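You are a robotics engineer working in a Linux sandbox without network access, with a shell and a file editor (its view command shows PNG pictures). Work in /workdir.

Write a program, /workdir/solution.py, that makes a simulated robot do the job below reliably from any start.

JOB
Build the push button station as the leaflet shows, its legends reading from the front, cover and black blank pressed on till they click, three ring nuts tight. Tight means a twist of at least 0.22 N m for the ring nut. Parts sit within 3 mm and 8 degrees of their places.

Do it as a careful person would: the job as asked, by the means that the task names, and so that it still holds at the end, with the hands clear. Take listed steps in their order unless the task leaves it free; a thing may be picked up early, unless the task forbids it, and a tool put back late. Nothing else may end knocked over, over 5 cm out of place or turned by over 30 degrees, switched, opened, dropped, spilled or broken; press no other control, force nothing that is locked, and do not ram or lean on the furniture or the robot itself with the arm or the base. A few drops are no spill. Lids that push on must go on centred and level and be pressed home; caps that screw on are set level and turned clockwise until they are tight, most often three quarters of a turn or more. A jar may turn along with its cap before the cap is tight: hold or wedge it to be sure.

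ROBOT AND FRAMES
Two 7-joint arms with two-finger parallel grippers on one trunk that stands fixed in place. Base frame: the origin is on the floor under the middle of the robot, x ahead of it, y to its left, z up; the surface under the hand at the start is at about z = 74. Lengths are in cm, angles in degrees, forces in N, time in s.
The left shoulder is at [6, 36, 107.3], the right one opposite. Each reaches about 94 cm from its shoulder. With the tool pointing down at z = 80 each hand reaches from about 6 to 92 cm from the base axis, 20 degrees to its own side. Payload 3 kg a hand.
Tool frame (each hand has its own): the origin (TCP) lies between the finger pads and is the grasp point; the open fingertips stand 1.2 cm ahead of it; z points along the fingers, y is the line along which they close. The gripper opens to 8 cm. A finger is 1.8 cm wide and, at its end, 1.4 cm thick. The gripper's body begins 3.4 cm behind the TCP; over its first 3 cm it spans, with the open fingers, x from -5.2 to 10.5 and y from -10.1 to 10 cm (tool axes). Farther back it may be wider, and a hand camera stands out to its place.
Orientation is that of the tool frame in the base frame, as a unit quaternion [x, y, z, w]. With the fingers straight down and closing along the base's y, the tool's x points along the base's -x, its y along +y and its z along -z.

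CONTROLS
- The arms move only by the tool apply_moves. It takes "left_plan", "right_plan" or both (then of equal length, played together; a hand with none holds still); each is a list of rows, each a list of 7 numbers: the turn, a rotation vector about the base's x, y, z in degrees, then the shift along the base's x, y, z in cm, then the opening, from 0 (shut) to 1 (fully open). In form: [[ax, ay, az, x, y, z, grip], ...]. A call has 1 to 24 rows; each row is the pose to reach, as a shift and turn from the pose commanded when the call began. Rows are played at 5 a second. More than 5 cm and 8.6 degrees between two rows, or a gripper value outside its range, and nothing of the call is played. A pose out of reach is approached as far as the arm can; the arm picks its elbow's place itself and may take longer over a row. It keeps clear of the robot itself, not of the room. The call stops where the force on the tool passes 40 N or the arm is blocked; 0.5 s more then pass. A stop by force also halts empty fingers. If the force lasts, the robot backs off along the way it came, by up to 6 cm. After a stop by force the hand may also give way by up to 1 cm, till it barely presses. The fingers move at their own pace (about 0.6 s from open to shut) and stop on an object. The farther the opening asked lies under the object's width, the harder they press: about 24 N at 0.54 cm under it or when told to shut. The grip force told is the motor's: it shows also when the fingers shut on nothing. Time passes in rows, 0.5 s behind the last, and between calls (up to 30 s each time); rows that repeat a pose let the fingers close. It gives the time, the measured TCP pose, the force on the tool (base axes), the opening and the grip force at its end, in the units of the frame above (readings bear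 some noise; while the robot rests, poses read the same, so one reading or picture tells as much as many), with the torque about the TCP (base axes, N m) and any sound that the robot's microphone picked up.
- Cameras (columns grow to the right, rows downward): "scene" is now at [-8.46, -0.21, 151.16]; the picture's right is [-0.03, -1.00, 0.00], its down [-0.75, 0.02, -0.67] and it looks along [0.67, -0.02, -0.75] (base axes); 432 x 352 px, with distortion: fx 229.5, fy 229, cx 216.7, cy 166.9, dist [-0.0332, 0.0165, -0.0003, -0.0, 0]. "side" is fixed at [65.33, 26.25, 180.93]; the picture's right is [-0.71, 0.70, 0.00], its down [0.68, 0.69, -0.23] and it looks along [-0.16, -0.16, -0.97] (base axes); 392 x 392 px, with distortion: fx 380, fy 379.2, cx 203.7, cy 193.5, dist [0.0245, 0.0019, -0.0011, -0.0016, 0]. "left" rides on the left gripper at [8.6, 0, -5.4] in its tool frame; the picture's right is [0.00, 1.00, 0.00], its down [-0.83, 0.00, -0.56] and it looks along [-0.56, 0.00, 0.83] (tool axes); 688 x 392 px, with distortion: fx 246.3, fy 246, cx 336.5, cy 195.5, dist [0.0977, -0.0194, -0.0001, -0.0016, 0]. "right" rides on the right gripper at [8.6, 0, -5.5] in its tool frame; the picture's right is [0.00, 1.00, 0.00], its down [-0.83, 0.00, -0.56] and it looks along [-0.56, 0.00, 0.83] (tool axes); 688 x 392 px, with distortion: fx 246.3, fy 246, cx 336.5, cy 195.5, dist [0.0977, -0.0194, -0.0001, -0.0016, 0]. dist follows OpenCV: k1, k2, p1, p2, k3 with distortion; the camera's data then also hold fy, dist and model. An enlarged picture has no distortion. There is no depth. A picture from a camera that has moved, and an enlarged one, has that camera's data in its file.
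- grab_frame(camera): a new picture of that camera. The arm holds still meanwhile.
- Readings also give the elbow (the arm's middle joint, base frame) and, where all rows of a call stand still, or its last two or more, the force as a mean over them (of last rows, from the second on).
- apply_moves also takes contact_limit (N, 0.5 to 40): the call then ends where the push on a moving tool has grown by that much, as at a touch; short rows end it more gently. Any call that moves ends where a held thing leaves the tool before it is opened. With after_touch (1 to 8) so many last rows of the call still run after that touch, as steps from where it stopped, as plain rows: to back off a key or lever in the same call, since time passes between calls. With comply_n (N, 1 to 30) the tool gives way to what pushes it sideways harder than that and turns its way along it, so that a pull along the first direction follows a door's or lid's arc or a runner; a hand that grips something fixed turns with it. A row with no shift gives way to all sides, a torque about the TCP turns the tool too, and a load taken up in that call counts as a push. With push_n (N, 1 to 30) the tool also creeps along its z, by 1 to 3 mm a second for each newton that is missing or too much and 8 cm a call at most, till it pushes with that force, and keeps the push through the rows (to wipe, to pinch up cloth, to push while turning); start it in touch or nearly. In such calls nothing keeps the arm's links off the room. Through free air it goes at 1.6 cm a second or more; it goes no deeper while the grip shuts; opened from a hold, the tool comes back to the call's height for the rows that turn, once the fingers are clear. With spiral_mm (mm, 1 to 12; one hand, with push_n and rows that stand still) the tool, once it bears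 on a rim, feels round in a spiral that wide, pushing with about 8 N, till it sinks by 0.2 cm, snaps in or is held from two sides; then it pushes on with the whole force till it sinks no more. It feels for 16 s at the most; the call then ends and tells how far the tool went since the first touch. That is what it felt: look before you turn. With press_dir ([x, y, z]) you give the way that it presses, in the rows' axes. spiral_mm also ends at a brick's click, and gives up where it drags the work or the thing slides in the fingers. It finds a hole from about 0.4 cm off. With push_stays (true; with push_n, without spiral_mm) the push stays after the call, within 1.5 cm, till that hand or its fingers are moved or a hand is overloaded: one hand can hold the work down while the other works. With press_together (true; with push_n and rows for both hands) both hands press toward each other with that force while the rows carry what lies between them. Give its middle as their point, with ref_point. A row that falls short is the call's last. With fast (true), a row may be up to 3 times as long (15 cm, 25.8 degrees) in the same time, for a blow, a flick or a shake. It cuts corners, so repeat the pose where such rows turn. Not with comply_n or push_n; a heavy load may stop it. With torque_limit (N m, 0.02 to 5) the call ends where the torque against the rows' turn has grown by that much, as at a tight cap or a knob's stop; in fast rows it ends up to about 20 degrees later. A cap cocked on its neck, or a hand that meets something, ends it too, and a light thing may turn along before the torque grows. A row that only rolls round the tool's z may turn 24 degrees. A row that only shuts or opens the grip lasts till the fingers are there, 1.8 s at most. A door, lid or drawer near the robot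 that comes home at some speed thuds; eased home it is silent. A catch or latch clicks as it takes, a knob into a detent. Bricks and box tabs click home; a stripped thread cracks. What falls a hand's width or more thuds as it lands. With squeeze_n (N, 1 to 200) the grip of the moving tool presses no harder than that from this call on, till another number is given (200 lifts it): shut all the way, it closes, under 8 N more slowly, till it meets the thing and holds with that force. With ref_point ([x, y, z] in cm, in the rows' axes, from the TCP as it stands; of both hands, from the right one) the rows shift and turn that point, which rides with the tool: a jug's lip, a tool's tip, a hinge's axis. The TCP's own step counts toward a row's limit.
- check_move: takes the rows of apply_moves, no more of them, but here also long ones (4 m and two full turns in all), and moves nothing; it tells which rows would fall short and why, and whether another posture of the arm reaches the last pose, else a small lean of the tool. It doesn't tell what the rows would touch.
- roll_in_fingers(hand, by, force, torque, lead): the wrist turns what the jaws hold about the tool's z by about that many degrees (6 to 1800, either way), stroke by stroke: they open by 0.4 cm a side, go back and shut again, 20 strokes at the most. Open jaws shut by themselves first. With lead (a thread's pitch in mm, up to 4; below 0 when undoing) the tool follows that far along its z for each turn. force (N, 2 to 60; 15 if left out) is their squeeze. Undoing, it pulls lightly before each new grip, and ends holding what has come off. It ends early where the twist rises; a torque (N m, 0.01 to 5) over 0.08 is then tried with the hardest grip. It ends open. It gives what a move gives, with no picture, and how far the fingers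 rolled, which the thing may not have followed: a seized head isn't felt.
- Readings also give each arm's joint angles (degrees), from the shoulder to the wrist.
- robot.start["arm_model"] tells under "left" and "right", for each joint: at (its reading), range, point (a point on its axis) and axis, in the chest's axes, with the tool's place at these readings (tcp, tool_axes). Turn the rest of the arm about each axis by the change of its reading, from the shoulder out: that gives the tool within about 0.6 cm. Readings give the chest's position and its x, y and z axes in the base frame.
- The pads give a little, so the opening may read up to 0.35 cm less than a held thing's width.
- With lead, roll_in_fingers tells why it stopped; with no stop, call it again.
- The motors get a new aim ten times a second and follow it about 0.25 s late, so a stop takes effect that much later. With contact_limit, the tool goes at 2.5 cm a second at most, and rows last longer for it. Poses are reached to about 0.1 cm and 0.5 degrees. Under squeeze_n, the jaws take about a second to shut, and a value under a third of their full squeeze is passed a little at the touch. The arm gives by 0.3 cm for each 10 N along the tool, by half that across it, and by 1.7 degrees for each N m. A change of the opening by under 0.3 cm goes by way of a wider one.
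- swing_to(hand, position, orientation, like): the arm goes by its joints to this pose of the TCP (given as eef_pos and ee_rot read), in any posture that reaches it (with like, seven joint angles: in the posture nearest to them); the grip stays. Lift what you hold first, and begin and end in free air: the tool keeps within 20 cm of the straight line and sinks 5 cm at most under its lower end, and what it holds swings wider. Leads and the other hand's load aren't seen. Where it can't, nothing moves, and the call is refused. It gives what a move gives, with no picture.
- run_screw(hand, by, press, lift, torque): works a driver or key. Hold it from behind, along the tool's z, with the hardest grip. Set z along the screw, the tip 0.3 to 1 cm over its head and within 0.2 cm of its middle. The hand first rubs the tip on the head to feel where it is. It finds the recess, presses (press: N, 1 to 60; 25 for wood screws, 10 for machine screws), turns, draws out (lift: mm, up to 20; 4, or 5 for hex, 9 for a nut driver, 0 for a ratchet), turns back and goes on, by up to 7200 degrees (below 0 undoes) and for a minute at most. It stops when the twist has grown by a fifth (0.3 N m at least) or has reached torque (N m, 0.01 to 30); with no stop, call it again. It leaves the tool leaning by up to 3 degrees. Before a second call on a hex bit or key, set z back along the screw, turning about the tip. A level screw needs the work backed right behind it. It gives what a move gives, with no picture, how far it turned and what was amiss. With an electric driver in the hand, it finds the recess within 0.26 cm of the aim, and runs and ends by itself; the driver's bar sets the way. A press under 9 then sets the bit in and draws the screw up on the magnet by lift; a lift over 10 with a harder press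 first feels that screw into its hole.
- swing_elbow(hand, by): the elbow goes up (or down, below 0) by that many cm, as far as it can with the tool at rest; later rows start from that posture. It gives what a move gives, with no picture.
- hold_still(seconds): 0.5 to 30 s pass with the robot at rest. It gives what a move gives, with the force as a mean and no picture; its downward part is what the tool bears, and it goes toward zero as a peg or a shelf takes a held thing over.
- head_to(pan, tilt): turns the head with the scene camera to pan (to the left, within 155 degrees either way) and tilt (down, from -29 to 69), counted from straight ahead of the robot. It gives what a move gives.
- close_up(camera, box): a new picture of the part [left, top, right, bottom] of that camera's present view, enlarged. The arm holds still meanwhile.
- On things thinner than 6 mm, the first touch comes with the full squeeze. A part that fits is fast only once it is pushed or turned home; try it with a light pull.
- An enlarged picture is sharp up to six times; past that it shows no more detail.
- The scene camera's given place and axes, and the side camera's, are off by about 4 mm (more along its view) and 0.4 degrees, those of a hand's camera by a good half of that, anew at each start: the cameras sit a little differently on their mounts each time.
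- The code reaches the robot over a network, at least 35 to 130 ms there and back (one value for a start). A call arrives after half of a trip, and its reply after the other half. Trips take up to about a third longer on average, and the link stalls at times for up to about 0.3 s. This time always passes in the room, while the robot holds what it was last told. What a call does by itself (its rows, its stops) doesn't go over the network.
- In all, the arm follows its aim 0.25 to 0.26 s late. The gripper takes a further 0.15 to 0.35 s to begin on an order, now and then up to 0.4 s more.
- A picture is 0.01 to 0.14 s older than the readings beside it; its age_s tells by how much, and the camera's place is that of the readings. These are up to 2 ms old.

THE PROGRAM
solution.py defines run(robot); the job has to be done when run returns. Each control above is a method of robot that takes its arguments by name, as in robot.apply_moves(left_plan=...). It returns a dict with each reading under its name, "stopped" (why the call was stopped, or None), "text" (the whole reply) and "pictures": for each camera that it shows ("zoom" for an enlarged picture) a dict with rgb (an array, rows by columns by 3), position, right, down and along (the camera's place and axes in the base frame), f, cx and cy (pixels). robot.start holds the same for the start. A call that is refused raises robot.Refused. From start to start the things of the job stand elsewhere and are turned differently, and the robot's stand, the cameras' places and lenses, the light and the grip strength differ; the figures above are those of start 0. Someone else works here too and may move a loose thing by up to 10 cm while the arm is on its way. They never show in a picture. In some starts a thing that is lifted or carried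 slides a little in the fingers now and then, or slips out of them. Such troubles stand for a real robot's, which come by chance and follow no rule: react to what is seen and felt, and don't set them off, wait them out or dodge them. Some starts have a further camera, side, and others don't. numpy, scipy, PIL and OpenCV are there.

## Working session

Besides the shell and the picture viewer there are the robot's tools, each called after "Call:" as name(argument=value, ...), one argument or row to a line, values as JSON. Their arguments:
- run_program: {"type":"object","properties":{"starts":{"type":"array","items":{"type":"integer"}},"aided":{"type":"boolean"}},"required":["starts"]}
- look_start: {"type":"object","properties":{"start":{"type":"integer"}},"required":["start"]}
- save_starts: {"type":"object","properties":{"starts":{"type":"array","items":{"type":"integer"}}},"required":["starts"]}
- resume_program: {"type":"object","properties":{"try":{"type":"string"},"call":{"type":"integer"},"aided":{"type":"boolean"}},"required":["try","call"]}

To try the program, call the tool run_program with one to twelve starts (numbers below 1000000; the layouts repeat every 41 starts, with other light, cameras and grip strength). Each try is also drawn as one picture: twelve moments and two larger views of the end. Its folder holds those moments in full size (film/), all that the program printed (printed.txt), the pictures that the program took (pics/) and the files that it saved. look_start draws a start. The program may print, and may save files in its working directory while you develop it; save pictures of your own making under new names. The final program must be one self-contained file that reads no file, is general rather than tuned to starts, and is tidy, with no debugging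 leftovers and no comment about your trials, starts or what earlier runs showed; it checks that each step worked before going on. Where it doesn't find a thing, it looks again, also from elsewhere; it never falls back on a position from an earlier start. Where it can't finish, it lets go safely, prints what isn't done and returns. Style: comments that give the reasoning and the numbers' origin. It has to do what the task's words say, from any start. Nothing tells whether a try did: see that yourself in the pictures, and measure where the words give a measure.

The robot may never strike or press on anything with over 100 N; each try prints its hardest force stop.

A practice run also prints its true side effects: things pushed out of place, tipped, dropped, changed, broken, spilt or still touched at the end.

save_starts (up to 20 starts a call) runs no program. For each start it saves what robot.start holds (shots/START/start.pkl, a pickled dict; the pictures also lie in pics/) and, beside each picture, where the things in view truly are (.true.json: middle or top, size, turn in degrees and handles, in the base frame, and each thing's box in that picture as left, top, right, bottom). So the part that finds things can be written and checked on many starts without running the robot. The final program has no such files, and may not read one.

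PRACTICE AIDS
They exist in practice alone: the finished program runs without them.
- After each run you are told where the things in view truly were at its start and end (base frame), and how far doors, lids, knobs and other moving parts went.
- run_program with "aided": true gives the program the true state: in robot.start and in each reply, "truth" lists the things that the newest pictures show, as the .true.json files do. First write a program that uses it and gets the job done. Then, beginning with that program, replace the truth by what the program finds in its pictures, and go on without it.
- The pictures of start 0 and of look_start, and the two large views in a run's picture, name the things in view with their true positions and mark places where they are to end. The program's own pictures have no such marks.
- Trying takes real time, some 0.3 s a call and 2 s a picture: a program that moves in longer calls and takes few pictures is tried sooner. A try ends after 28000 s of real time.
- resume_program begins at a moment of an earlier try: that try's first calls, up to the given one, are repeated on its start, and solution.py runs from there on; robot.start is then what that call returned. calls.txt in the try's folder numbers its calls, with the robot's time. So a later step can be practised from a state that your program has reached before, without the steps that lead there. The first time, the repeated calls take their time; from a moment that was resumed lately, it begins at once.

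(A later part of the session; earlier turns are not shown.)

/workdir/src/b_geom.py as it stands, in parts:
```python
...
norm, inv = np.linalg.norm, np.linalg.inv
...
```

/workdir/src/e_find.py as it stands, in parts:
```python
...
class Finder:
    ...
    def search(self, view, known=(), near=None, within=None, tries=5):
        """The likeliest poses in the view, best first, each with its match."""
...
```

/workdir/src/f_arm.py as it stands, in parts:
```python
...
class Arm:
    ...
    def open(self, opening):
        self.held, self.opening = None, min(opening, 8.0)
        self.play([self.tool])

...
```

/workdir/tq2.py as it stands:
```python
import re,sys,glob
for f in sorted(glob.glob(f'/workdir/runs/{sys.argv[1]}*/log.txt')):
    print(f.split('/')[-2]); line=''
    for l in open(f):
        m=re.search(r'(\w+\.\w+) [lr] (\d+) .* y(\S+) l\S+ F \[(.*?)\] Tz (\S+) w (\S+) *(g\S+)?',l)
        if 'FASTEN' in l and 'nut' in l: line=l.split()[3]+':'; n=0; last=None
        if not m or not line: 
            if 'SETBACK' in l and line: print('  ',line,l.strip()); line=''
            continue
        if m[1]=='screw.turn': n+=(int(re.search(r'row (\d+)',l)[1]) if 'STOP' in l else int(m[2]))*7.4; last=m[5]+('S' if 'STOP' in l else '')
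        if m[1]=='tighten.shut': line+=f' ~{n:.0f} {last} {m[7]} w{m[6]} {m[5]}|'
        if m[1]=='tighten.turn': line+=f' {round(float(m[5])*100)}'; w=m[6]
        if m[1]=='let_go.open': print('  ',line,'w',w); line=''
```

```bash
cd /workdir; cat > tmp/ff.py <<'E'
import re,glob,sys,numpy as np,collections
rows=[]
for f in sum((glob.glob(f'runs/{r}_*/log.txt') for r in sys.argv[1:]),[]):
    for l in open(f):
        m=re.search(r'\[(\d+) \d+s\]\s+(\S+) [lr] \d+.* F \[([^\]]+)\]',l)
        if m:
            F=np.array(eval(m[3]));rows.append((np.linalg.norm(F),f[5:-8],m[1],m[2],F))
by=collections.defaultdict(list)
for r in rows: by[r[3]].append(r)
for k,v in sorted(by.items(),key=lambda kv:-max(r[0] for r in kv[1]))[:12]:
    v.sort(key=lambda r:-r[0]);print(k,len(v),[(round(r[0]),r[1][4:],r[2]) for r in v[:3]],v[0][4])
E
./py tmp/ff.py 043 046 041; ./py tq2.py 046 2>&1 | tail -8; grep -H "swing" runs/046*/log.txt | sed 's/runs.//; s/.log.txt//' | cut -c1-120 | head -30
```

```text
fasten.press 36 [(9, 'start235', '132'), (7, 'start30', '346'), (6, 'start235', '237')] [ 0.8 -3.4  8.5]
screw.turn 211 [(9, 'start30', '358'), (9, 'start24', '317'), (8, 'start112', '438')] [-7.2 -3.3  4.2]
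latch.press 3 [(8, 'start71', '487'), (6, 'start30', '522'), (6, 'start30', '482')] [-1.7  3.6  7.5]
lower.press 53 [(7, 'start235', '107'), (6, 'start71', '166'), (6, 'start153', '114')] [ 3.5 -5.2  2.7]
tighten.turn 366 [(6, 'start153', '374'), (6, 'start153', '373'), (6, 'start27', '357')] [ 1.8  4.3 -4.2]
lower.feel 220 [(5, 'start20', '508'), (4, 'start71', '472'), (4, 'start27', '138')] [ 0.2  0.6 -4.6]
take.shut 114 [(4, 'start194', '132'), (4, 'start27', '126'), (3, 'start30', '179')] [-0.9 -1.6  3.7]
screw.shut 181 [(4, 'start27', '281'), (3, 'start71', '409'), (3, 'start194', '262')] [3.6 1.3 0.2]
lower.settle 453 [(4, 'start112', '145'), (3, 'start153', '139'), (3, 'start27', '133')] [-0.9  1.1 -3.4]
carry.move 153 [(4, 'start153', '134'), (3, 'start235', '126'), (2, 'start112', '137')] [ 0.   0.2 -3.5]
let_go.open 111 [(3, 'start235', '159'), (3, 'start194', '168'), (2, 'start27', '165')] [ 0.4 -0.1  3.2]
lift.feel 114 [(3, 'start20', '128'), (3, 'start30', '153'), (3, 'start71', '129')] [-0.3  0.4 -3. ]
046_start30
   white: ~1088 -0.07S g29.6 w3.73 0.02| 10 10 15 16 20 16 20 25 25 30 35 39 w 3.73
   green: ~1088 -0.08S g30.0 w3.72 0.0| 8 6 14 15 15 17 16 26 21 26 31 32 33 45 w 3.72
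   red: ~1088 -0.12S g29.6 w3.74 0.02| 12 2 10 3 14 22 20 21 29 23 17 42 38 38 w 3.71
046_start71
   white: ~1088 -0.04S g31.4 w3.7 -0.04| 13 9 14 16 18 21 28 27 28 27 26 44 w 3.7
   green: ~1088 -0.13S g29.9 w3.7 0.02| 10 8 15 13 15 21 22 23 30 32 34 40 w 3.7
   red: ~1095 -0.09S g30.9 w3.72 0.02| 13 8 16 15 17 16 22 24 32 34 21 25 40 48 w 3.72
046_start112:[93 158s]   swing right [-36.5, -34.4, -12.4, 153.6, -8.3, 60.5, -42.8] None
046_start112:[490 838s]   swing right [-36.4, -34.5, -12.6, 153.8, -8.1, 60.3, -43.0] None
046_start153:[204 337s]   swing right [-36.5, -34.5, -12.5, 153.7, -8.0, 60.4, -43.0] None
046_start153:[486 858s]   swing right [-36.4, -34.6, -12.4, 153.9, -8.5, 60.3, -42.4] None
046_start194:[457 797s]   swing right [-36.3, -34.5, -12.8, 153.7, -8.2, 60.3, -42.9] None
046_start235:[194 358s]   swing right [-36.4, -34.5, -12.5, 153.7, -8.2, 60.4, -42.7] None
046_start235:[457 878s]   swing right [-36.3, -34.6, -12.7, 153.9, -8.4, 60.2, -42.8] None
046_start30:[475 831s]   swing right [-36.2, -34.4, -12.7, 153.6, -8.3, 60.5, -42.4] None
046_start71:[202 330s]   swing right [-36.5, -34.5, -12.5, 153.7, -8.1, 60.5, -42.7] None
046_start71:[479 844s]   swing right [-36.4, -34.6, -12.6, 153.8, -8.1, 60.3, -42.8] None
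```

```bash
cd /workdir && cat > tmp/mo.py <<'E'
import cv2,glob,numpy as np
f=sorted(glob.glob('runs/042_start30/film/*.png'))
im=[cv2.imread(x)[:,74:566] for x in (f[3],f[4],f[5],f[6],f[8],f[10])]
cv2.imwrite('tmp/m.png',np.vstack([np.hstack(im[:3]),np.hstack(im[3:])]))
E
./py tmp/mo.py; grep -H "travel.move r" runs/046*/log.txt runs/043*/log.txt | python3 -c "
import sys,re
for l in sys.stdin:
    m=re.search(r'J \[(.*?)\]',l)
    if m:
        j=eval(m[1])
        if max(abs(j[2]),abs(j[4]))>70: print(re.sub(' +',' ',l.strip())[9:170])
" | head -30
```

```text
start112/log.txt:[91 151s] travel.move r 19 [ 28.95 -63. 105.42] y0.2 l0.1 F [0.0, 0.9, -1.3] Tz 0.02 w 3.79 J [-157, 73, 122, 148, -54, 91, -3]
start112/log.txt:[386 658s] travel.move r 13 [ 42.15 -49.82 86.47] y0.1 l0.2 F [-0.9, 0.2, -0.2] Tz 0.05 w 5.03 J [61, -22, -90, 156, -45, 32, 11]
start112/log.txt:[389 663s] travel.move r 17 [ 44.83 -49.9 82.99] y89.2 l0.3 F [-0.3, -0.5, 0.3] Tz 0.04 w 5.03 J [76, -41, -106, 148, -68, 43, -63]
start112/log.txt:[463 798s] travel.move r 11 [50.83 2.85 86.46] y-0.1 l0.2 F [-0.7, -0.2, -0.5] Tz -0.01 w 5.01 J [161, -50, -115, 114, -57, 56, 76]
start112/log.txt:[466 803s] travel.move r 15 [53.59 2.88 83.65] y70.2 l0.1 F [0.1, 0.1, 0.9] Tz 0.02 w 5.01 J [161, -62, -113, 108, -67, 62, 7]
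start153/log.txt:[123 208s] travel.move r 18 [ 48.87 -18.07 92.65] y0.0 l0.1 F [0.1, -0.5, 0.9] Tz -0.02 w 3.77 J [-66, -24, 90, 142, 36, 44, -3]
start153/log.txt:[126 213s] travel.move r 17 [ 54.67 -17.81 83.94] y89.7 l0.3 F [-0.2, -0.1, -0.2] Tz 0.02 w 6.78 J [-112, -27, 135, 132, 35, 33, -94]
start153/log.txt:[147 246s] travel.move r 18 [ 34.54 -43.15 87.78] y0.3 l14.9 F [-0.5, 0.4, -0.5] Tz -0.01 w 6.39 J [-140, 23, 121, 164, -32, 49, 11]
start153/log.txt:[150 250s] travel.move r 6 [ 36.04 -43.07 83.04] y-0.2 l20.2 F [0.3, -0.1, -0.2] Tz -0.01 w 5.59 J [-117, -3, 107, 159, -1, 40, -10]
start153/log.txt:[176 288s] travel.move r 17 [ 34.03 -50.09 87.72] y0.2 l15.1 F [0.9, -0.2, -0.6] Tz -0.03 w 5.12 J [-143, 23, 113, 160, -37, 50, 3]
start153/log.txt:[179 291s] travel.move r 7 [ 34.23 -49.97 82.67] y-0.3 l0.4 F [0.1, -0.4, -0.9] Tz -0.07 w 5.65 J [-131, 13, 92, 168, -46, 18, 6]
start153/log.txt:[201 323s] travel.move r 10 [ 34.04 -35.7 87.53] y-0.1 l14.9 F [-0.3, -0.1, -0.6] Tz -0.01 w 5.13 J [-120, 34, 110, 165, -41, 53, 31]
start194/log.txt:[152 244s] travel.move r 6 [ 36.22 -43.12 82.92] y0.0 l20.2 F [0.2, 0.1, 0.3] Tz 0.02 w 5.58 J [-85, 5, 71, 158, -14, 41, -1]
start194/log.txt:[364 630s] travel.move r 13 [ 42.11 -50.05 86.8 ] y-0.3 l0.3 F [-0.4, 1.0, 0.6] Tz -0.01 w 5.04 J [54, -11, -80, 158, -24, 27, -4]
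start194/log.txt:[367 634s] travel.move r 11 [ 45.13 -49.6 82.68] y44.7 l0.3 F [0.9, 0.6, -0.1] Tz 0.0 w 5.04 J [92, -21, -120, 150, -45, 26, -32]
start194/log.txt:[432 759s] travel.move r 11 [50.81 2.85 86.86] y0.0 l0.0 F [0.5, -0.5, 0.0] Tz 0.01 w 5.0 J [162, -48, -116, 114, -55, 55, 75]
start194/log.txt:[435 764s] travel.move r 17 [53.5 2.72 83.34] y84.4 l0.4 F [-0.1, -1.0, 0.6] Tz 0.03 w 5.0 J [161, -62, -113, 108, -67, 62, -8]
start235/log.txt:[138 265s] travel.move r 18 [ 33.91 -43.3 87.83] y0.1 l14.8 F [0.2, 0.3, -0.2] Tz 0.0 w 6.4 J [-138, 27, 118, 164, -36, 51, 14]
start235/log.txt:[141 268s] travel.move r 6 [ 36.18 -42.95 82.99] y-0.3 l20.2 F [-0.3, -0.8, -0.8] Tz 0.01 w 5.6 J [-118, -4, 108, 159, 1, 40, -11]
start235/log.txt:[164 304s] travel.move r 17 [ 34.01 -49.96 87.85] y-0.0 l14.9 F [0.5, -0.9, -0.3] Tz 0.01 w 5.14 J [-143, 23, 114, 160, -37, 50, 3]
start235/log.txt:[168 308s] travel.move r 6 [ 36.32 -49.92 82.65] y0.3 l20.0 F [-0.1, -0.5, -0.2] Tz 0.0 w 5.64 J [-129, -13, 111, 155, 9, 39, -28]
start235/log.txt:[191 344s] travel.move r 11 [ 34.24 -36.01 87.81] y-0.1 l14.9 F [0.4, -0.3, 0.1] Tz -0.01 w 5.13 J [-125, 29, 116, 165, -34, 50, 25]
start235/log.txt:[351 672s] travel.move r 13 [ 42.28 -49.78 86.52] y-0.3 l0.3 F [0.3, 0.7, 1.0] Tz -0.01 w 5.02 J [106, 3, -125, 159, 7, 23, -25]
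start235/log.txt:[354 678s] travel.move r 18 [ 46.24 -54.65 92.36] y105.1 l0.3 F [-1.2, 0.5, 1.0] Tz 0.0 w 5.02 J [109, 5, -134, 147, 6, 36, -134]
start235/log.txt:[360 684s] travel.move r 24 [ 42.32 -45.57 92.32] y-59.7 l0.3 F [-0.7, 1.0, -0.9] Tz 0.03 w 5.02 J [106, 29, -115, 157, 39, 43, 17]
start235/log.txt:[361 685s] travel.move r 2 [ 42.41 -45.55 92.32] y-60.2 l0.2 F [0.0, 0.5, 0.1] Tz 0.01 w 5.02 J [106, 29, -115, 157, 40, 43, 17]
start235/log.txt:[364 702s] travel.move r 19 [ 45.16 -49.87 82.73] y43.5 l2.0 F [-0.5, 0.3, -0.4] Tz -0.02 w 5.02 J [102, -16, -127, 150, -36, 25, -37]
start235/log.txt:[431 836s] travel.move r 11 [51.07 2.89 86.86] y-0.1 l0.0 F [0.2, 0.0, -0.9] Tz 0.04 w 5.01 J [162, -49, -116, 114, -55, 56, 75]
start235/log.txt:[434 842s] travel.move r 17 [53.57 2.94 83.32] y84.4 l0.3 F [-1.0, 0.2, -0.5] Tz 0.02 w 5.01 J [161, -63, -112, 108, -68, 62, -7]
start30/log.txt:[46 86s] travel.move r 13 [29.75 12.81 90.36] y-0.3 l0.3 F [0.4, -0.1, -0.5] Tz 0.01 w 4.18 J [-53, -30, 116, 126, 38, 47, 38]
```

View /workdir/tmp/m.png

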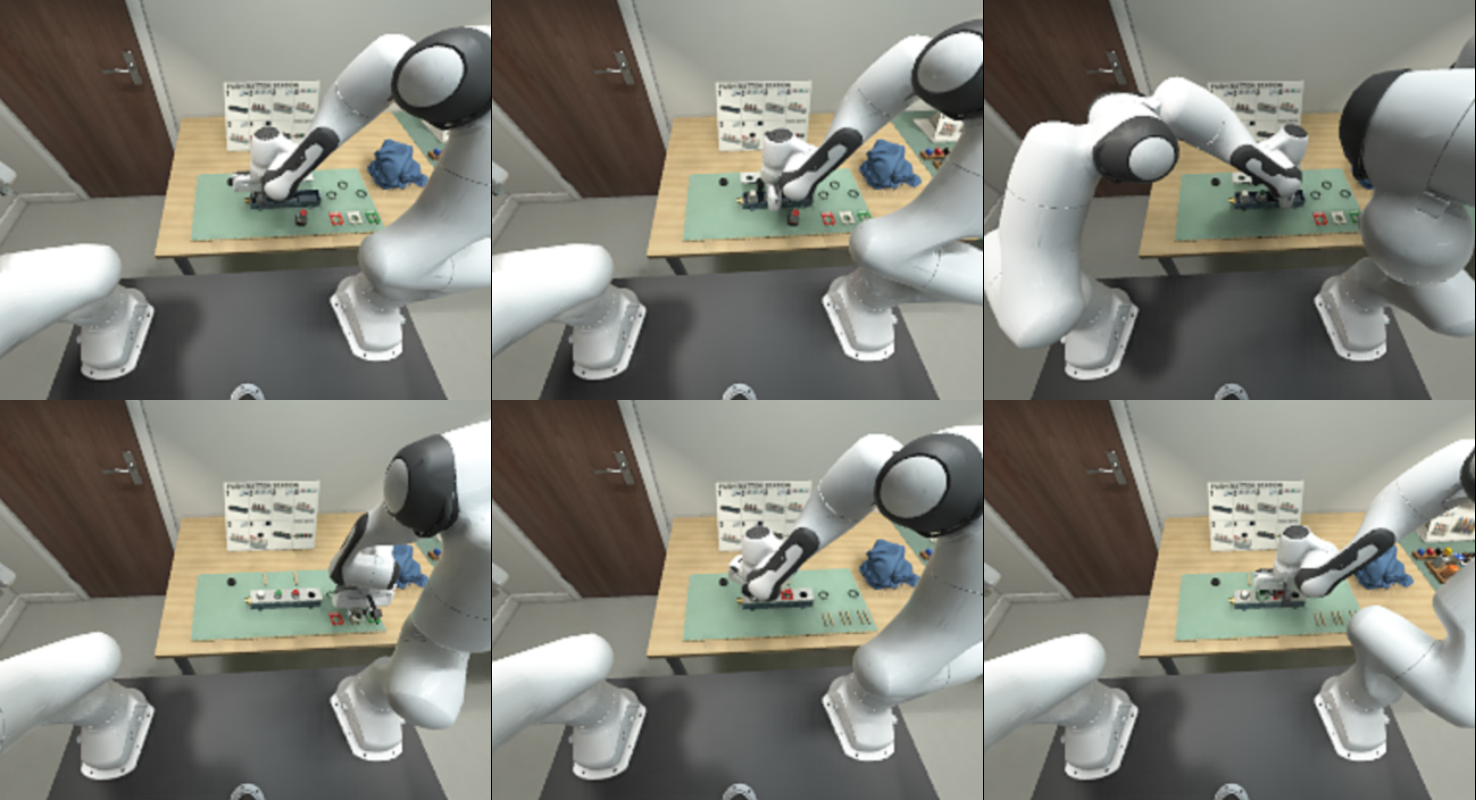

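Call:
run_program(
  starts=[287,288,289,290,291,292,293,294,295,296],
  aided=true,
)

```text
start 287: the program ran to its end; ended at 773 s after 444 calls; force stops 0; side effects: none; picture: runs/047_start287/film.png
truly, at the start (base frame, cm): white button operator middle [72.9, 17.4, 77.8], turned -37.0 degrees; white legend plate middle [44.0, -28.0, 75.9], turned -90.0 degrees; green button operator middle [59.9, 38.2, 75.9], turned 148.0 degrees; green legend plate middle [44.0, -35.0, 75.9], turned -90.0 degrees; red button operator middle [72.6, 1.3, 77.4], turned 103.0 degrees; red legend plate middle [44.0, -21.0, 75.9], turned -90.0 degrees; station cover middle [64.8, -3.0, 76.5], turned -90.0 degrees; ring nut middle [55.0, -22.5, 75.4], turned -90.0 degrees; ring nut middle [60.4, -25.2, 75.4], turned -172.0 degrees; ring nut middle [53.7, -28.5, 75.4], turned -166.0 degrees; black hole blank middle [63.1, 17.6, 75.7], turned 47.0 degrees; station box middle [53.0, -2.0, 76.8], turned -90.0 degrees; green kit board middle [54.0, -3.0, 75.0], turned -90.0 degrees; blue work shirt middle [66.7, -52.7, 78.4]; leaflet middle [92.4, 0.6, 87.3], turned -107.0 degrees
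truly, at the end (base frame, cm): white button operator middle [52.6, 6.8, 79.0], turned -92.0 degrees; white legend plate middle [53.2, 6.8, 79.9], turned -90.0 degrees; green button operator middle [52.6, 0.3, 79.0], turned 88.0 degrees; green legend plate middle [53.2, 0.3, 79.9], turned -91.0 degrees; red button operator middle [52.5, -6.2, 79.0], turned 89.0 degrees; red legend plate middle [53.2, -6.2, 79.9], turned -90.0 degrees; station cover middle [53.0, -3.0, 79.1], turned -90.0 degrees; ring nut middle [52.6, 6.8, 80.6], turned 168.0 degrees; ring nut middle [52.6, 0.3, 80.6], turned 122.0 degrees; ring nut middle [52.5, -6.2, 80.6], turned 124.0 degrees; black hole blank middle [52.6, -12.7, 79.9], turned -40.0 degrees
The station is built.
t 772.9 wall 672

start 288: the program ran to its end; ended at 805 s after 461 calls; force stops 0; side effects: none; picture: runs/047_start288/film.png
truly, at the start (base frame, cm): white button operator middle [51.5, 36.5, 77.4], turned -93.0 degrees; white legend plate middle [39.0, -28.0, 75.9], turned -90.0 degrees; green button operator middle [48.7, 20.3, 78.3], turned -69.0 degrees; green legend plate middle [39.0, -35.0, 75.9], turned -90.0 degrees; red button operator middle [38.0, 17.2, 78.3], turned -69.0 degrees; red legend plate middle [39.0, -21.0, 75.9], turned -90.0 degrees; station cover middle [59.8, -3.0, 76.5], turned -90.0 degrees; ring nut middle [50.4, -24.1, 75.4], turned 81.0 degrees; ring nut middle [56.8, -27.6, 75.4], turned 158.0 degrees; ring nut middle [50.0, -34.9, 75.4], turned -90.0 degrees; black hole blank middle [61.9, 18.1, 75.7], turned -52.0 degrees; station box middle [48.0, -2.0, 76.8], turned -90.0 degrees; green kit board middle [49.0, -3.0, 75.0], turned -90.0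 degrees; leaflet middle [88.4, 3.0, 87.3], turned -103.0 degrees
truly, at the end (base frame, cm): white button operator middle [47.6, 6.8, 79.0], turned -92.0 degrees; white legend plate middle [48.1, 6.8, 79.9], turned -90.0 degrees; green button operator middle [47.5, 0.3, 79.0], turned -92.0 degrees; green legend plate middle [48.1, 0.3, 79.9], turned -90.0 degrees; red button operator middle [47.5, -6.2, 79.0], turned -92.0 degrees; red legend plate middle [48.1, -6.2, 79.9], turned -90.0 degrees; station cover middle [47.9, -3.0, 79.1], turned -90.0 degrees; ring nut middle [47.5, -6.2, 80.6], turned -59.0 degrees; ring nut middle [47.5, 0.3, 80.6], turned 168.0 degrees; ring nut middle [47.6, 6.8, 80.6], turned 76.0 degrees; black hole blank middle [47.5, -12.7, 79.9], turned 24.0 degrees; orange relay middle [56.9, -82.2, 77.7], turned -90.0 degrees; blue work shirt middle [61.7, -52.7, 78.4]
The station is built.
t 804.9 wall 723

start 289: the program ran to its end; ended at 826 s after 461 calls; force stops 0; side effects: none; picture: runs/047_start289/film.png
truly, at the start (base frame, cm): white button operator middle [34.0, -9.3, 78.3], turned 158.0 degrees; white legend plate middle [39.0, -33.0, 75.9], turned -90.0 degrees; green button operator middle [37.5, 14.3, 78.3], turned 52.0 degrees; green legend plate middle [39.0, -40.0, 75.9], turned -90.0 degrees; red button operator middle [54.6, 25.1, 78.3], turned -167.0 degrees; red legend plate middle [39.0, -26.0, 75.9], turned -90.0 degrees; station cover middle [59.8, -8.0, 76.5], turned -90.0 degrees; ring nut middle [50.0, -27.5, 75.4], turned -90.0 degrees; ring nut middle [55.0, -33.7, 75.4], turned -90.0 degrees; ring nut middle [48.7, -41.1, 75.4], turned -166.0 degrees; black hole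 blank middle [58.7, 12.4, 75.7], turned -7.0 degrees; station box middle [48.0, -7.0, 76.8], turned -90.0 degrees; green kit board middle [49.0, -8.0, 75.0], turned -90.0 degrees; leaflet middle [85.4, -11.4, 87.3], turned -84.0 degrees
truly, at the end (base frame, cm): white button operator middle [47.6, 1.8, 79.0], turned -92.0 degrees; white legend plate middle [48.3, 1.8, 79.9], turned -91.0 degrees; green button operator middle [47.6, -4.7, 79.0], turned -2.0 degrees; green legend plate middle [48.2, -4.7, 79.9], turned -89.0 degrees; red button operator middle [47.6, -11.2, 79.0], turned 179.0 degrees; red legend plate middle [48.2, -11.2, 79.9], turned -90.0 degrees; station cover middle [48.0, -8.0, 79.1], turned -90.0 degrees; ring nut middle [47.6, -4.7, 80.6], turned -149.0 degrees; ring nut middle [47.6, 1.8, 80.6], turned -102.0 degrees; ring nut middle [47.6, -11.2, 80.6], turned 79.0 degrees; black hole blank middle [47.6, -17.7, 79.9], turned 85.0 degrees; blue work shirt middle [61.7, -57.7, 78.4]
The station is built.
t 826.4 wall 732

start 290: the program ran to its end; ended at 833 s after 480 calls; force stops 0; side effects: none; picture: runs/047_start290/film.png
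truly, at the start (base frame, cm): white button operator middle [38.1, 13.8, 78.3], turned 2.0 degrees; white legend plate middle [44.0, -28.0, 75.9], turned -90.0 degrees; green button operator middle [74.9, 19.6, 77.4], turned 3.0 degrees; green legend plate middle [44.0, -35.0, 75.9], turned -90.0 degrees; red button operator middle [75.8, 29.7, 77.4], turned 145.0 degrees; red legend plate middle [44.0, -21.0, 75.9], turned -90.0 degrees; station cover middle [64.8, -3.0, 76.5], turned -90.0 degrees; ring nut middle [55.0, -22.5, 75.4], turned -90.0 degrees; ring nut middle [60.0, -28.7, 75.4], turned -90.0 degrees; ring nut middle [55.0, -34.9, 75.4], turned -90.0 degrees; black hole blank middle [65.0, 17.0, 75.7], turned -90.0 degrees; station box middle [53.0, -2.0, 76.8], turned -90.0 degrees; leaflet middle [91.7, -7.6, 87.3], turned -87.0 degrees; green kit board middle [54.0, -3.0, 75.0], turned -90.0 degrees
truly, at the end (base frame, cm): white button operator middle [52.7, 6.8, 79.0], turned -90.0 degrees; white legend plate middle [53.3, 6.8, 79.9], turned -90.0 degrees; green button operator middle [52.6, 0.3, 79.0], turned -2.0 degrees; green legend plate middle [53.2, 0.3, 79.9], turned -90.0 degrees; red button operator middle [52.6, -6.2, 79.0], turned 89.0 degrees; red legend plate middle [53.2, -6.2, 79.9], turned -90.0 degrees; station cover middle [53.0, -3.0, 79.1], turned -90.0 degrees; ring nut middle [52.6, 0.3, 80.6], turned -147.0 degrees; ring nut middle [52.6, -6.2, 80.6], turned -145.0 degrees; ring nut middle [52.7, 6.8, 80.6], turned -55.0 degrees; black hole blank middle [52.6, -12.7, 79.9], turned -17.0 degrees
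Setback: the fingers shut to 0.0 cm on the white nut
The station is built.
t 832.7 wall 721

start 291: the program ran to its end; ended at 837 s after 480 calls; force stops 0; side effects: none; picture: runs/047_start291/film.png
truly, at the start (base frame, cm): white button operator middle [41.9, 25.6, 78.3], turned 163.0 degrees; white legend plate middle [44.0, -23.0, 75.9], turned -90.0 degrees; green button operator middle [39.0, 33.7, 78.3], turned -31.0 degrees; green legend plate middle [44.0, -30.0, 75.9], turned -90.0 degrees; red button operator middle [56.4, 25.3, 78.3], turned 151.0 degrees; red legend plate middle [44.0, -16.0, 75.9], turned -90.0 degrees; station cover middle [64.8, 2.0, 76.5], turned -90.0 degrees; ring nut middle [53.8, -15.9, 75.4], turned 14.0 degrees; ring nut middle [60.0, -23.7, 75.4], turned -90.0 degrees; ring nut middle [55.0, -29.9, 75.4], turned -90.0 degrees; black hole blank middle [63.2, 20.1, 75.7], turned -4.0 degrees; station box middle [53.0, 3.0, 76.8], turned -90.0 degrees; green kit board middle [54.0, 2.0, 75.0], turned -90.0 degrees
truly, at the end (base frame, cm): white button operator middle [52.6, 11.8, 79.0], turned 178.0 degrees; white legend plate middle [53.1, 11.8, 79.9], turned -90.0 degrees; green button operator middle [52.5, 5.2, 79.0], turned -91.0 degrees; green legend plate middle [53.1, 5.3, 79.9], turned -90.0 degrees; red button operator middle [52.5, -1.2, 79.0], turned 89.0 degrees; red legend plate middle [53.1, -1.2, 79.9], turned -90.0 degrees; station cover middle [52.9, 2.0, 79.1], turned -90.0 degrees; ring nut middle [52.5, -1.2, 80.6], turned -103.0 degrees; ring nut middle [52.5, 5.2, 80.6], turned -147.0 degrees; ring nut middle [52.6, 11.8, 80.6], turned -58.0 degrees; black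 hole blank middle [52.6, -7.7, 79.9], turned 97.0 degrees; orange relay middle [61.9, -77.2, 77.7], turned -90.0 degrees
Setback: the green nut slipped out of the fingers
The station is built.
t 836.7 wall 739

start 292: the program ran to its end; ended at 932 s after 530 calls; force stops 0; side effects: none; picture: runs/047_start292/film.png
truly, at the start (base frame, cm): white button operator middle [35.8, 10.7, 77.4], turned -94.0 degrees; white legend plate middle [44.0, -23.0, 75.9], turned -90.0 degrees; green button operator middle [39.3, 35.6, 78.3], turned -164.0 degrees; green legend plate middle [44.0, -30.0, 75.9], turned -90.0 degrees; red button operator middle [48.4, 24.9, 78.3], turned -90.0 degrees; red legend plate middle [44.0, -16.0, 75.9], turned -90.0 degrees; station cover middle [65.4, -0.1, 76.5], turned 80.0 degrees; ring nut middle [55.0, -17.5, 75.4], turned -90.0 degrees; ring nut middle [60.0, -23.7, 75.4], turned -90.0 degrees; ring nut middle [55.0, -29.9, 75.4], turned -90.0 degrees; black hole blank middle [66.4, 20.5, 75.7], turned -136.0 degrees; station box middle [53.0, 3.0, 76.8], turned -90.0 degrees; green kit board middle [54.0, 2.0, 75.0], turned -90.0 degrees; blue work shirt middle [66.7, -47.7, 78.4]; leaflet middle [92.7, 4.3, 87.3], turned -91.0 degrees
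truly, at the end (base frame, cm): white button operator middle [52.7, 11.8, 79.0], turned 0.0 degrees; white legend plate middle [53.2, 11.8, 79.9], turned -90.0 degrees; green button operator middle [52.6, 5.3, 79.0], turned 178.0 degrees; green legend plate middle [53.2, 5.3, 79.9], turned -90.0 degrees; red button operator middle [52.6, -1.2, 79.0], turned -91.0 degrees; red legend plate middle [53.2, -1.2, 79.9], turned -90.0 degrees; station cover middle [53.0, 2.0, 79.1], turned -90.0 degrees; ring nut middle [52.6, -1.2, 80.6], turned 168.0 degrees; ring nut middle [52.7, 11.8, 80.6], turned -55.0 degrees; ring nut middle [52.6, 5.3, 80.6], turned -147.0 degrees; black hole blank middle [52.6, -7.7, 79.9], turned 2.0 degrees; orange relay middle [61.9, -77.2, 77.7], turned -90.0 degrees
Setback: the red operator slipped out of the fingers
Setback: the fingers shut to 0.0 cm on the blank
The station is built.
t 931.5 wall 811

start 293: the program ran to its end; ended at 895 s after 511 calls; force stops 0; side effects: none; picture: runs/047_start293/film.png
truly, at the start (base frame, cm): white button operator middle [30.1, 12.1, 78.3], turned -76.0 degrees; white legend plate middle [34.0, -38.0, 75.9], turned -90.0 degrees; green button operator middle [29.5, 18.3, 78.3], turned 120.0 degrees; green legend plate middle [34.0, -45.0, 75.9], turned -90.0 degrees; red button operator middle [64.8, -12.5, 77.4], turned -97.0 degrees; red legend plate middle [34.0, -31.0, 75.9], turned -90.0 degrees; station cover middle [54.8, -13.0, 76.5], turned -90.0 degrees; ring nut middle [45.0, -32.5, 75.4], turned -90.0 degrees; ring nut middle [50.0, -38.7, 75.4], turned -90.0 degrees; ring nut middle [43.9, -40.8, 75.4], turned -85.0 degrees; black hole blank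 middle [55.0, 7.0, 75.7], turned -90.0 degrees; station box middle [43.0, -12.0, 76.8], turned -90.0 degrees; green kit board middle [44.0, -13.0, 75.0], turned -90.0 degrees; leaflet middle [82.4, -14.1, 87.3], turned -102.0 degrees
truly, at the end (base frame, cm): white button operator middle [42.5, -3.2, 79.0], turned 178.0 degrees; white legend plate middle [43.1, -3.2, 79.9], turned -90.0 degrees; green button operator middle [42.4, -9.7, 79.0], turned 89.0 degrees; green legend plate middle [43.1, -9.7, 79.9], turned -90.0 degrees; red button operator middle [42.4, -16.2, 79.0], turned -92.0 degrees; red legend plate middle [43.0, -16.2, 79.9], turned -90.0 degrees; station cover middle [42.9, -13.0, 79.1], turned -90.0 degrees; ring nut middle [42.4, -16.2, 80.6], turned 167.0 degrees; ring nut middle [42.5, -3.2, 80.6], turned -103.0 degrees; ring nut middle [42.4, -9.7, 80.6], turned -101.0 degrees; black hole blank middle [42.4, -22.7, 79.9], turned -178.0 degrees; blue work shirt middle [56.7, -62.7, 78.4]
Setback: the green operator is hidden, or no longer where it was
The station is built.
t 894.5 wall 807

start 294: the program ran to its end; ended at 824 s after 477 calls; force stops 0; side effects: none; picture: runs/047_start294/film.png
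truly, at the start (base frame, cm): white button operator middle [42.3, 16.4, 78.3], turned -107.0 degrees; white legend plate middle [39.0, -43.0, 75.9], turned -90.0 degrees; green button operator middle [40.3, -9.8, 78.3], turned -154.0 degrees; green legend plate middle [39.0, -50.0, 75.9], turned -90.0 degrees; red button operator middle [44.5, 1.5, 78.3], turned 57.0 degrees; red legend plate middle [39.0, -36.0, 75.9], turned -90.0 degrees; station cover middle [59.8, -18.0, 76.5], turned -90.0 degrees; ring nut middle [50.0, -37.5, 75.4], turned -90.0 degrees; ring nut middle [55.0, -43.7, 75.4], turned -90.0 degrees; ring nut middle [51.8, -50.6, 75.4], turned -69.0 degrees; black hole blank middle [60.0, 2.0, 75.7], turned -90.0 degrees; leaflet middle [78.5, -5.5, 87.3], turned -92.0 degrees; station box middle [48.0, -17.0, 76.8], turned -90.0 degrees; green kit board middle [49.0, -18.0, 75.0], turned -90.0 degrees
truly, at the end (base frame, cm): white button operator middle [47.6, -8.2, 79.0], turned 179.0 degrees; white legend plate middle [48.1, -8.3, 79.9], turned -90.0 degrees; green button operator middle [47.5, -14.8, 79.0], turned 179.0 degrees; green legend plate middle [48.1, -14.8, 79.9], turned -90.0 degrees; red button operator middle [47.6, -21.3, 79.0], turned -1.0 degrees; red legend plate middle [48.2, -21.3, 79.9], turned -90.0 degrees; station cover middle [47.9, -18.0, 79.1], turned -90.0 degrees; ring nut middle [47.6, -8.2, 80.6], turned 169.0 degrees; ring nut middle [47.5, -14.8, 80.6], turned -148.0 degrees; ring nut middle [47.6, -21.3, 80.6], turned -58.0 degrees; black hole blank middle [47.6, -27.8, 79.9], turned -158.0 degrees; blue work shirt middle [61.7, -67.7, 78.4]
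The station is built.
t 824.0 wall 715

start 295: the program ran to its end; ended at 1014 s after 539 calls; force stops 0; side effects: none; picture: runs/047_start295/film.png
truly, at the start (base frame, cm): white button operator middle [35.8, -9.9, 77.4], turned 12.0 degrees; white legend plate middle [44.0, -33.0, 75.9], turned -90.0 degrees; green button operator middle [69.4, 31.9, 77.4], turned 66.0 degrees; green legend plate middle [44.0, -40.0, 75.9], turned -90.0 degrees; red button operator middle [43.5, 7.9, 78.3], turned -96.0 degrees; red legend plate middle [44.0, -26.0, 75.9], turned -90.0 degrees; station cover middle [65.7, -7.7, 76.5], turned -78.0 degrees; ring nut middle [55.0, -27.5, 75.4], turned -90.0 degrees; ring nut middle [59.2, -33.0, 75.4], turned 77.0 degrees; ring nut middle [55.0, -39.9, 75.4], turned -90.0 degrees; black hole blank middle [65.0, 12.0, 75.7], turned -90.0 degrees; station box middle [53.0, -7.0, 76.8], turned -90.0 degrees; green kit board middle [54.0, -8.0, 75.0], turned -90.0 degrees; leaflet middle [91.3, -1.3, 87.3], turned -79.0 degrees
truly, at the end (base frame, cm): white button operator middle [52.6, 1.8, 79.0], turned -91.0 degrees; white legend plate middle [53.2, 1.8, 79.9], turned -90.0 degrees; green button operator middle [52.5, -4.7, 79.0], turned -1.0 degrees; green legend plate middle [53.2, -4.7, 79.9], turned -90.0 degrees; red button operator middle [52.6, -11.2, 79.0], turned 179.0 degrees; red legend plate middle [53.2, -11.2, 79.9], turned -90.0 degrees; station cover middle [53.0, -8.0, 79.1], turned -90.0 degrees; ring nut middle [52.6, 1.8, 80.6], turned -146.0 degrees; ring nut middle [52.6, -11.2, 80.6], turned 32.0 degrees; ring nut middle [52.5, -4.7, 80.6], turned 169.0 degrees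; black hole blank middle [52.5, -17.7, 79.9], turned -14.0 degrees
Setback: the white operator slipped out of the fingers
Setback: the white operator slipped out of the fingers
The station is built.
t 1014.0 wall 849

start 296: the program ran to its end; ended at 895 s after 508 calls; force stops 0; side effects: none; picture: runs/047_start296/film.png
truly, at the start (base frame, cm): white button operator middle [32.2, -18.1, 78.3], turned 85.0 degrees; white legend plate middle [34.0, -43.0, 75.9], turned -90.0 degrees; green button operator middle [65.4, 14.6, 75.9], turned -123.0 degrees; green legend plate middle [34.0, -50.0, 75.9], turned -90.0 degrees; red button operator middle [35.5, 14.1, 78.3], turned 166.0 degrees; red legend plate middle [34.0, -36.0, 75.9], turned -90.0 degrees; station cover middle [54.8, -18.0, 76.5], turned -90.0 degrees; ring nut middle [45.0, -37.5, 75.4], turned -90.0 degrees; ring nut middle [50.0, -43.7, 75.4], turned -90.0 degrees; ring nut middle [45.0, -49.9, 75.4], turned -90.0 degrees; black hole blank middle [55.0, 2.0, 75.7], turned -90.0 degrees; station box middle [43.0, -17.0, 76.8], turned -90.0 degrees; green kit board middle [44.0, -18.0, 75.0], turned -90.0 degrees; leaflet middle [74.0, -31.0, 87.3], turned -93.0 degrees
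truly, at the end (base frame, cm): white button operator middle [42.5, -8.3, 79.0], turned -2.0 degrees; white legend plate middle [43.1, -8.3, 79.9], turned -90.0 degrees; green button operator middle [42.5, -14.8, 79.0], turned -92.0 degrees; green legend plate middle [43.1, -14.8, 79.9], turned -90.0 degrees; red button operator middle [42.5, -21.3, 79.0], turned 88.0 degrees; red legend plate middle [43.1, -21.3, 79.9], turned -90.0 degrees; station cover middle [42.9, -18.0, 79.1], turned -90.0 degrees; ring nut middle [42.5, -14.8, 80.6], turned 168.0 degrees; ring nut middle [42.5, -8.3, 80.6], turned -102.0 degrees; ring nut middle [42.5, -21.3, 80.6], turned 167.0 degrees; black hole blank middle [42.5, -27.8, 79.9], turned -169.0 degrees; blue work shirt middle [56.7, -67.7, 78.4]
Setback: the right arm stopped 1.4 cm and 1 degrees short
The station is built.
t 895.3 wall 773
```

```bash
cd /workdir && for s in 290 292 296; do echo == $s; grep -B7 -A1 -E "SETBACK.*(shut to|stopped)" runs/047_start$s/log.txt | sed 's/  */ /g; s/, /,/g' | cut -c1-190; done; grep -A14 "SETBACK.*shut to" runs/047_start29[02]/log.txt | grep -E "hunt#|sight#" | cut -c1-10,27-190 | head
```

```text
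== 290
[229 352s] picture v42 tool differs [ 0.02 -0. -0.02] 0.06
[229 352s] fit#103 grip white nut v[42] q0.61 d[ 0.05 0.02 -0.02] r[ 0.14 -1.64 0.02] -> [ 55.04 -34.89 75.02] h44.9 t0.3 err [0.04 0.01 0.12] true y-90.0 t0
[229 352s] fit#104 best_fit white nut v[41,42] q0.58 d[ 0.13 -0.04 0.01] r[-0. -0. 0.22] -> [ 55.1 -34.94 74.91] h45.1 t0.0 err [ 0.1 -0.04 0.01] true y-90.0 t0
[229 352s] fit#105 wide white nut v[41,42] q0.62 d[ 0.07 0. -0.05] r[-0.06 -1.73 0.01] -> [ 55.05 -34.91 74.99] h44.9 t0.3 err [ 0.06 -0.01 0.09] true y-90.0 t0
[230 353s] grip.move r 2 [ 55.09 -34.94 79.68] y-44.9 l0.4 F [0.2,-0.2,0.3] Tz -0.02 w 4.95 
[231 356s] grip.feel r 9 {'contact_limit': 4} [ 55.1 -34.88 76.3 ] y-44.9 l0.2 F [-0.3,-0.3,0.0] Tz 0.02 w 4.95 
[232 357s] take.shut r 1 {'squeeze_n': 200} [ 55.1 -34.88 76.3 ] y-44.9 l0.2 F [0.8,0.5,-0.7] Tz -0.01 w 0.0 g13.5 
[232 357s] SETBACK Setback the fingers shut to 0.0 cm on the white nut
[232 357s] FREE_HANDS (wall 269)
== 292
[484 838s] fit#146 grip blank v[59] q0.65 d[-0.05 -0.05 0.15] r[0.04 0.04 0.43] -> [66.53 20.55 74.93] h133.5 t0.1 err [0.13 0.04 0.09] true y-136.0 t0
[484 838s] fit#147 best_fit blank v[58,59] q0.61 d[-0.05 -0.06 0. ] r[-0. -0. 0.78] -> [66.54 20.53 74.9 ] h133.8 t0.0 err [0.14 0.03 0.06] true y-136.0 t0
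[484 838s] fit#148 wide blank v[58,59] q0.62 d[-0.06 -0.04 0.16] r[0.09 0.17 0.96] -> [66.52 20.55 74.94] h134.0 t0.2 err [0.12 0.05 0.1 ] true y-136.0 t0
[485 839s] grip.move l 2 [66.47 20.63 80.57] y-46.2 l0.1 F [-0.1,-0.2,0.7] Tz 0.03 w 4.99 
[486 842s] grip.feel l 9 {'contact_limit': 4} [66.64 20.44 76.76] y-46.2 l0.1 F [-0.2,0.1,0.0] Tz 0.04 w 4.99 
[487 842s] grip.settle l 2 [66.55 20.55 76.95] y-46.2 l0.1 F [0.0,-0.1,1.7] Tz 0.02 w 4.99 
[488 844s] take.shut l 1 {'squeeze_n': 200} [66.54 20.55 76.95] y-46.2 l0.1 F [-0.4,0.2,-0.4] Tz -0.03 w 0.0 g26.8 
[488 844s] SETBACK Setback the fingers shut to 0.0 cm on the blank
[488 844s] FREE_HANDS (wall 745)
== 296
[194 314s] GRIP green plate (wall 261)
[195 316s] travel.move r 8 [ 33.98 -50.09 83.01] y-0.0 l0.8 F [0.4,-0.7,-0.5] Tz 0.03 w 5.62 J [-136,14,96,168,-45,18,4] 
[196 316s] picture v36 tool differs [ 0.03 -0. 0. ] 0.09
[196 316s] fit#81 grip green plate v[36] q0.81 d[-0.06 0.05 0.05] r[-0.51 0.66 -0.41] -> [ 33.93 -49.98 75.87] h0.0 t0.2 err [-0.07 0.02 0.11] true y-90.0 t0
[196 316s] fit#82 best_fit green plate v[35,36] q0.73 d[-0.02 0.04 0.01] r[ 0. -0. -0.31] -> [ 33.97 -49.99 75.81] h0.1 t0.0 err [-0.03 0.01 0.05] true y-90.0 t0
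[196 316s] fit#83 wide green plate v[35,36] q0.75 d[-0.05 0.04 0.03] r[-0.41 0.51 -0.38] -> [ 33.95 -49.99 75.85] h0.0 t0.2 err [-0.05 0.01 0.09] true y-90.0 t0
[197 318s] grip.move r 2 [ 33.99 -49.93 81.47] y-0.1 l1.0 F [0.1,-0.6,0.1] Tz 0.02 w 5.62 STOP row 1 (right hand): the arm was blocked (arm near the robot's body) {'stops so far': 1}
[197 318s] SETBACK Setback the right arm stopped 1.4 cm and 1 degrees short
[197 318s] FREE_HANDS (wall 263)
runs/047_s[237 365s]   sight#106 station v43 [0.55, 0.54] [53.   -3.03 74.9 ] h-0.0 t0.0 err [-0.   -0.03 -0.  ] true y-90.0 t0
runs/047_s[240 378s]   sight#107 white nut v44 [0.43, 0.01] [ 51.14 -28.81  74.91] h1.8 t0.0 err [ 0.04 -0.01  0.01] true y-89.0 t0
runs/047_s[493 852s]   sight#149 station v60 [0.51, 0.49] [53.08  2.13 74.9 ] h-0.1 t0.0 err [ 0.08  0.13 -0.  ] true y-90.0 t0
runs/047_s[496 866s]   sight#150 blank v61 [0.58, 0.0] [61.01 12.56 74.81] h9.7 t0.1 err [ 0.11 -0.04 -0.03] true y-129.0 t0
```

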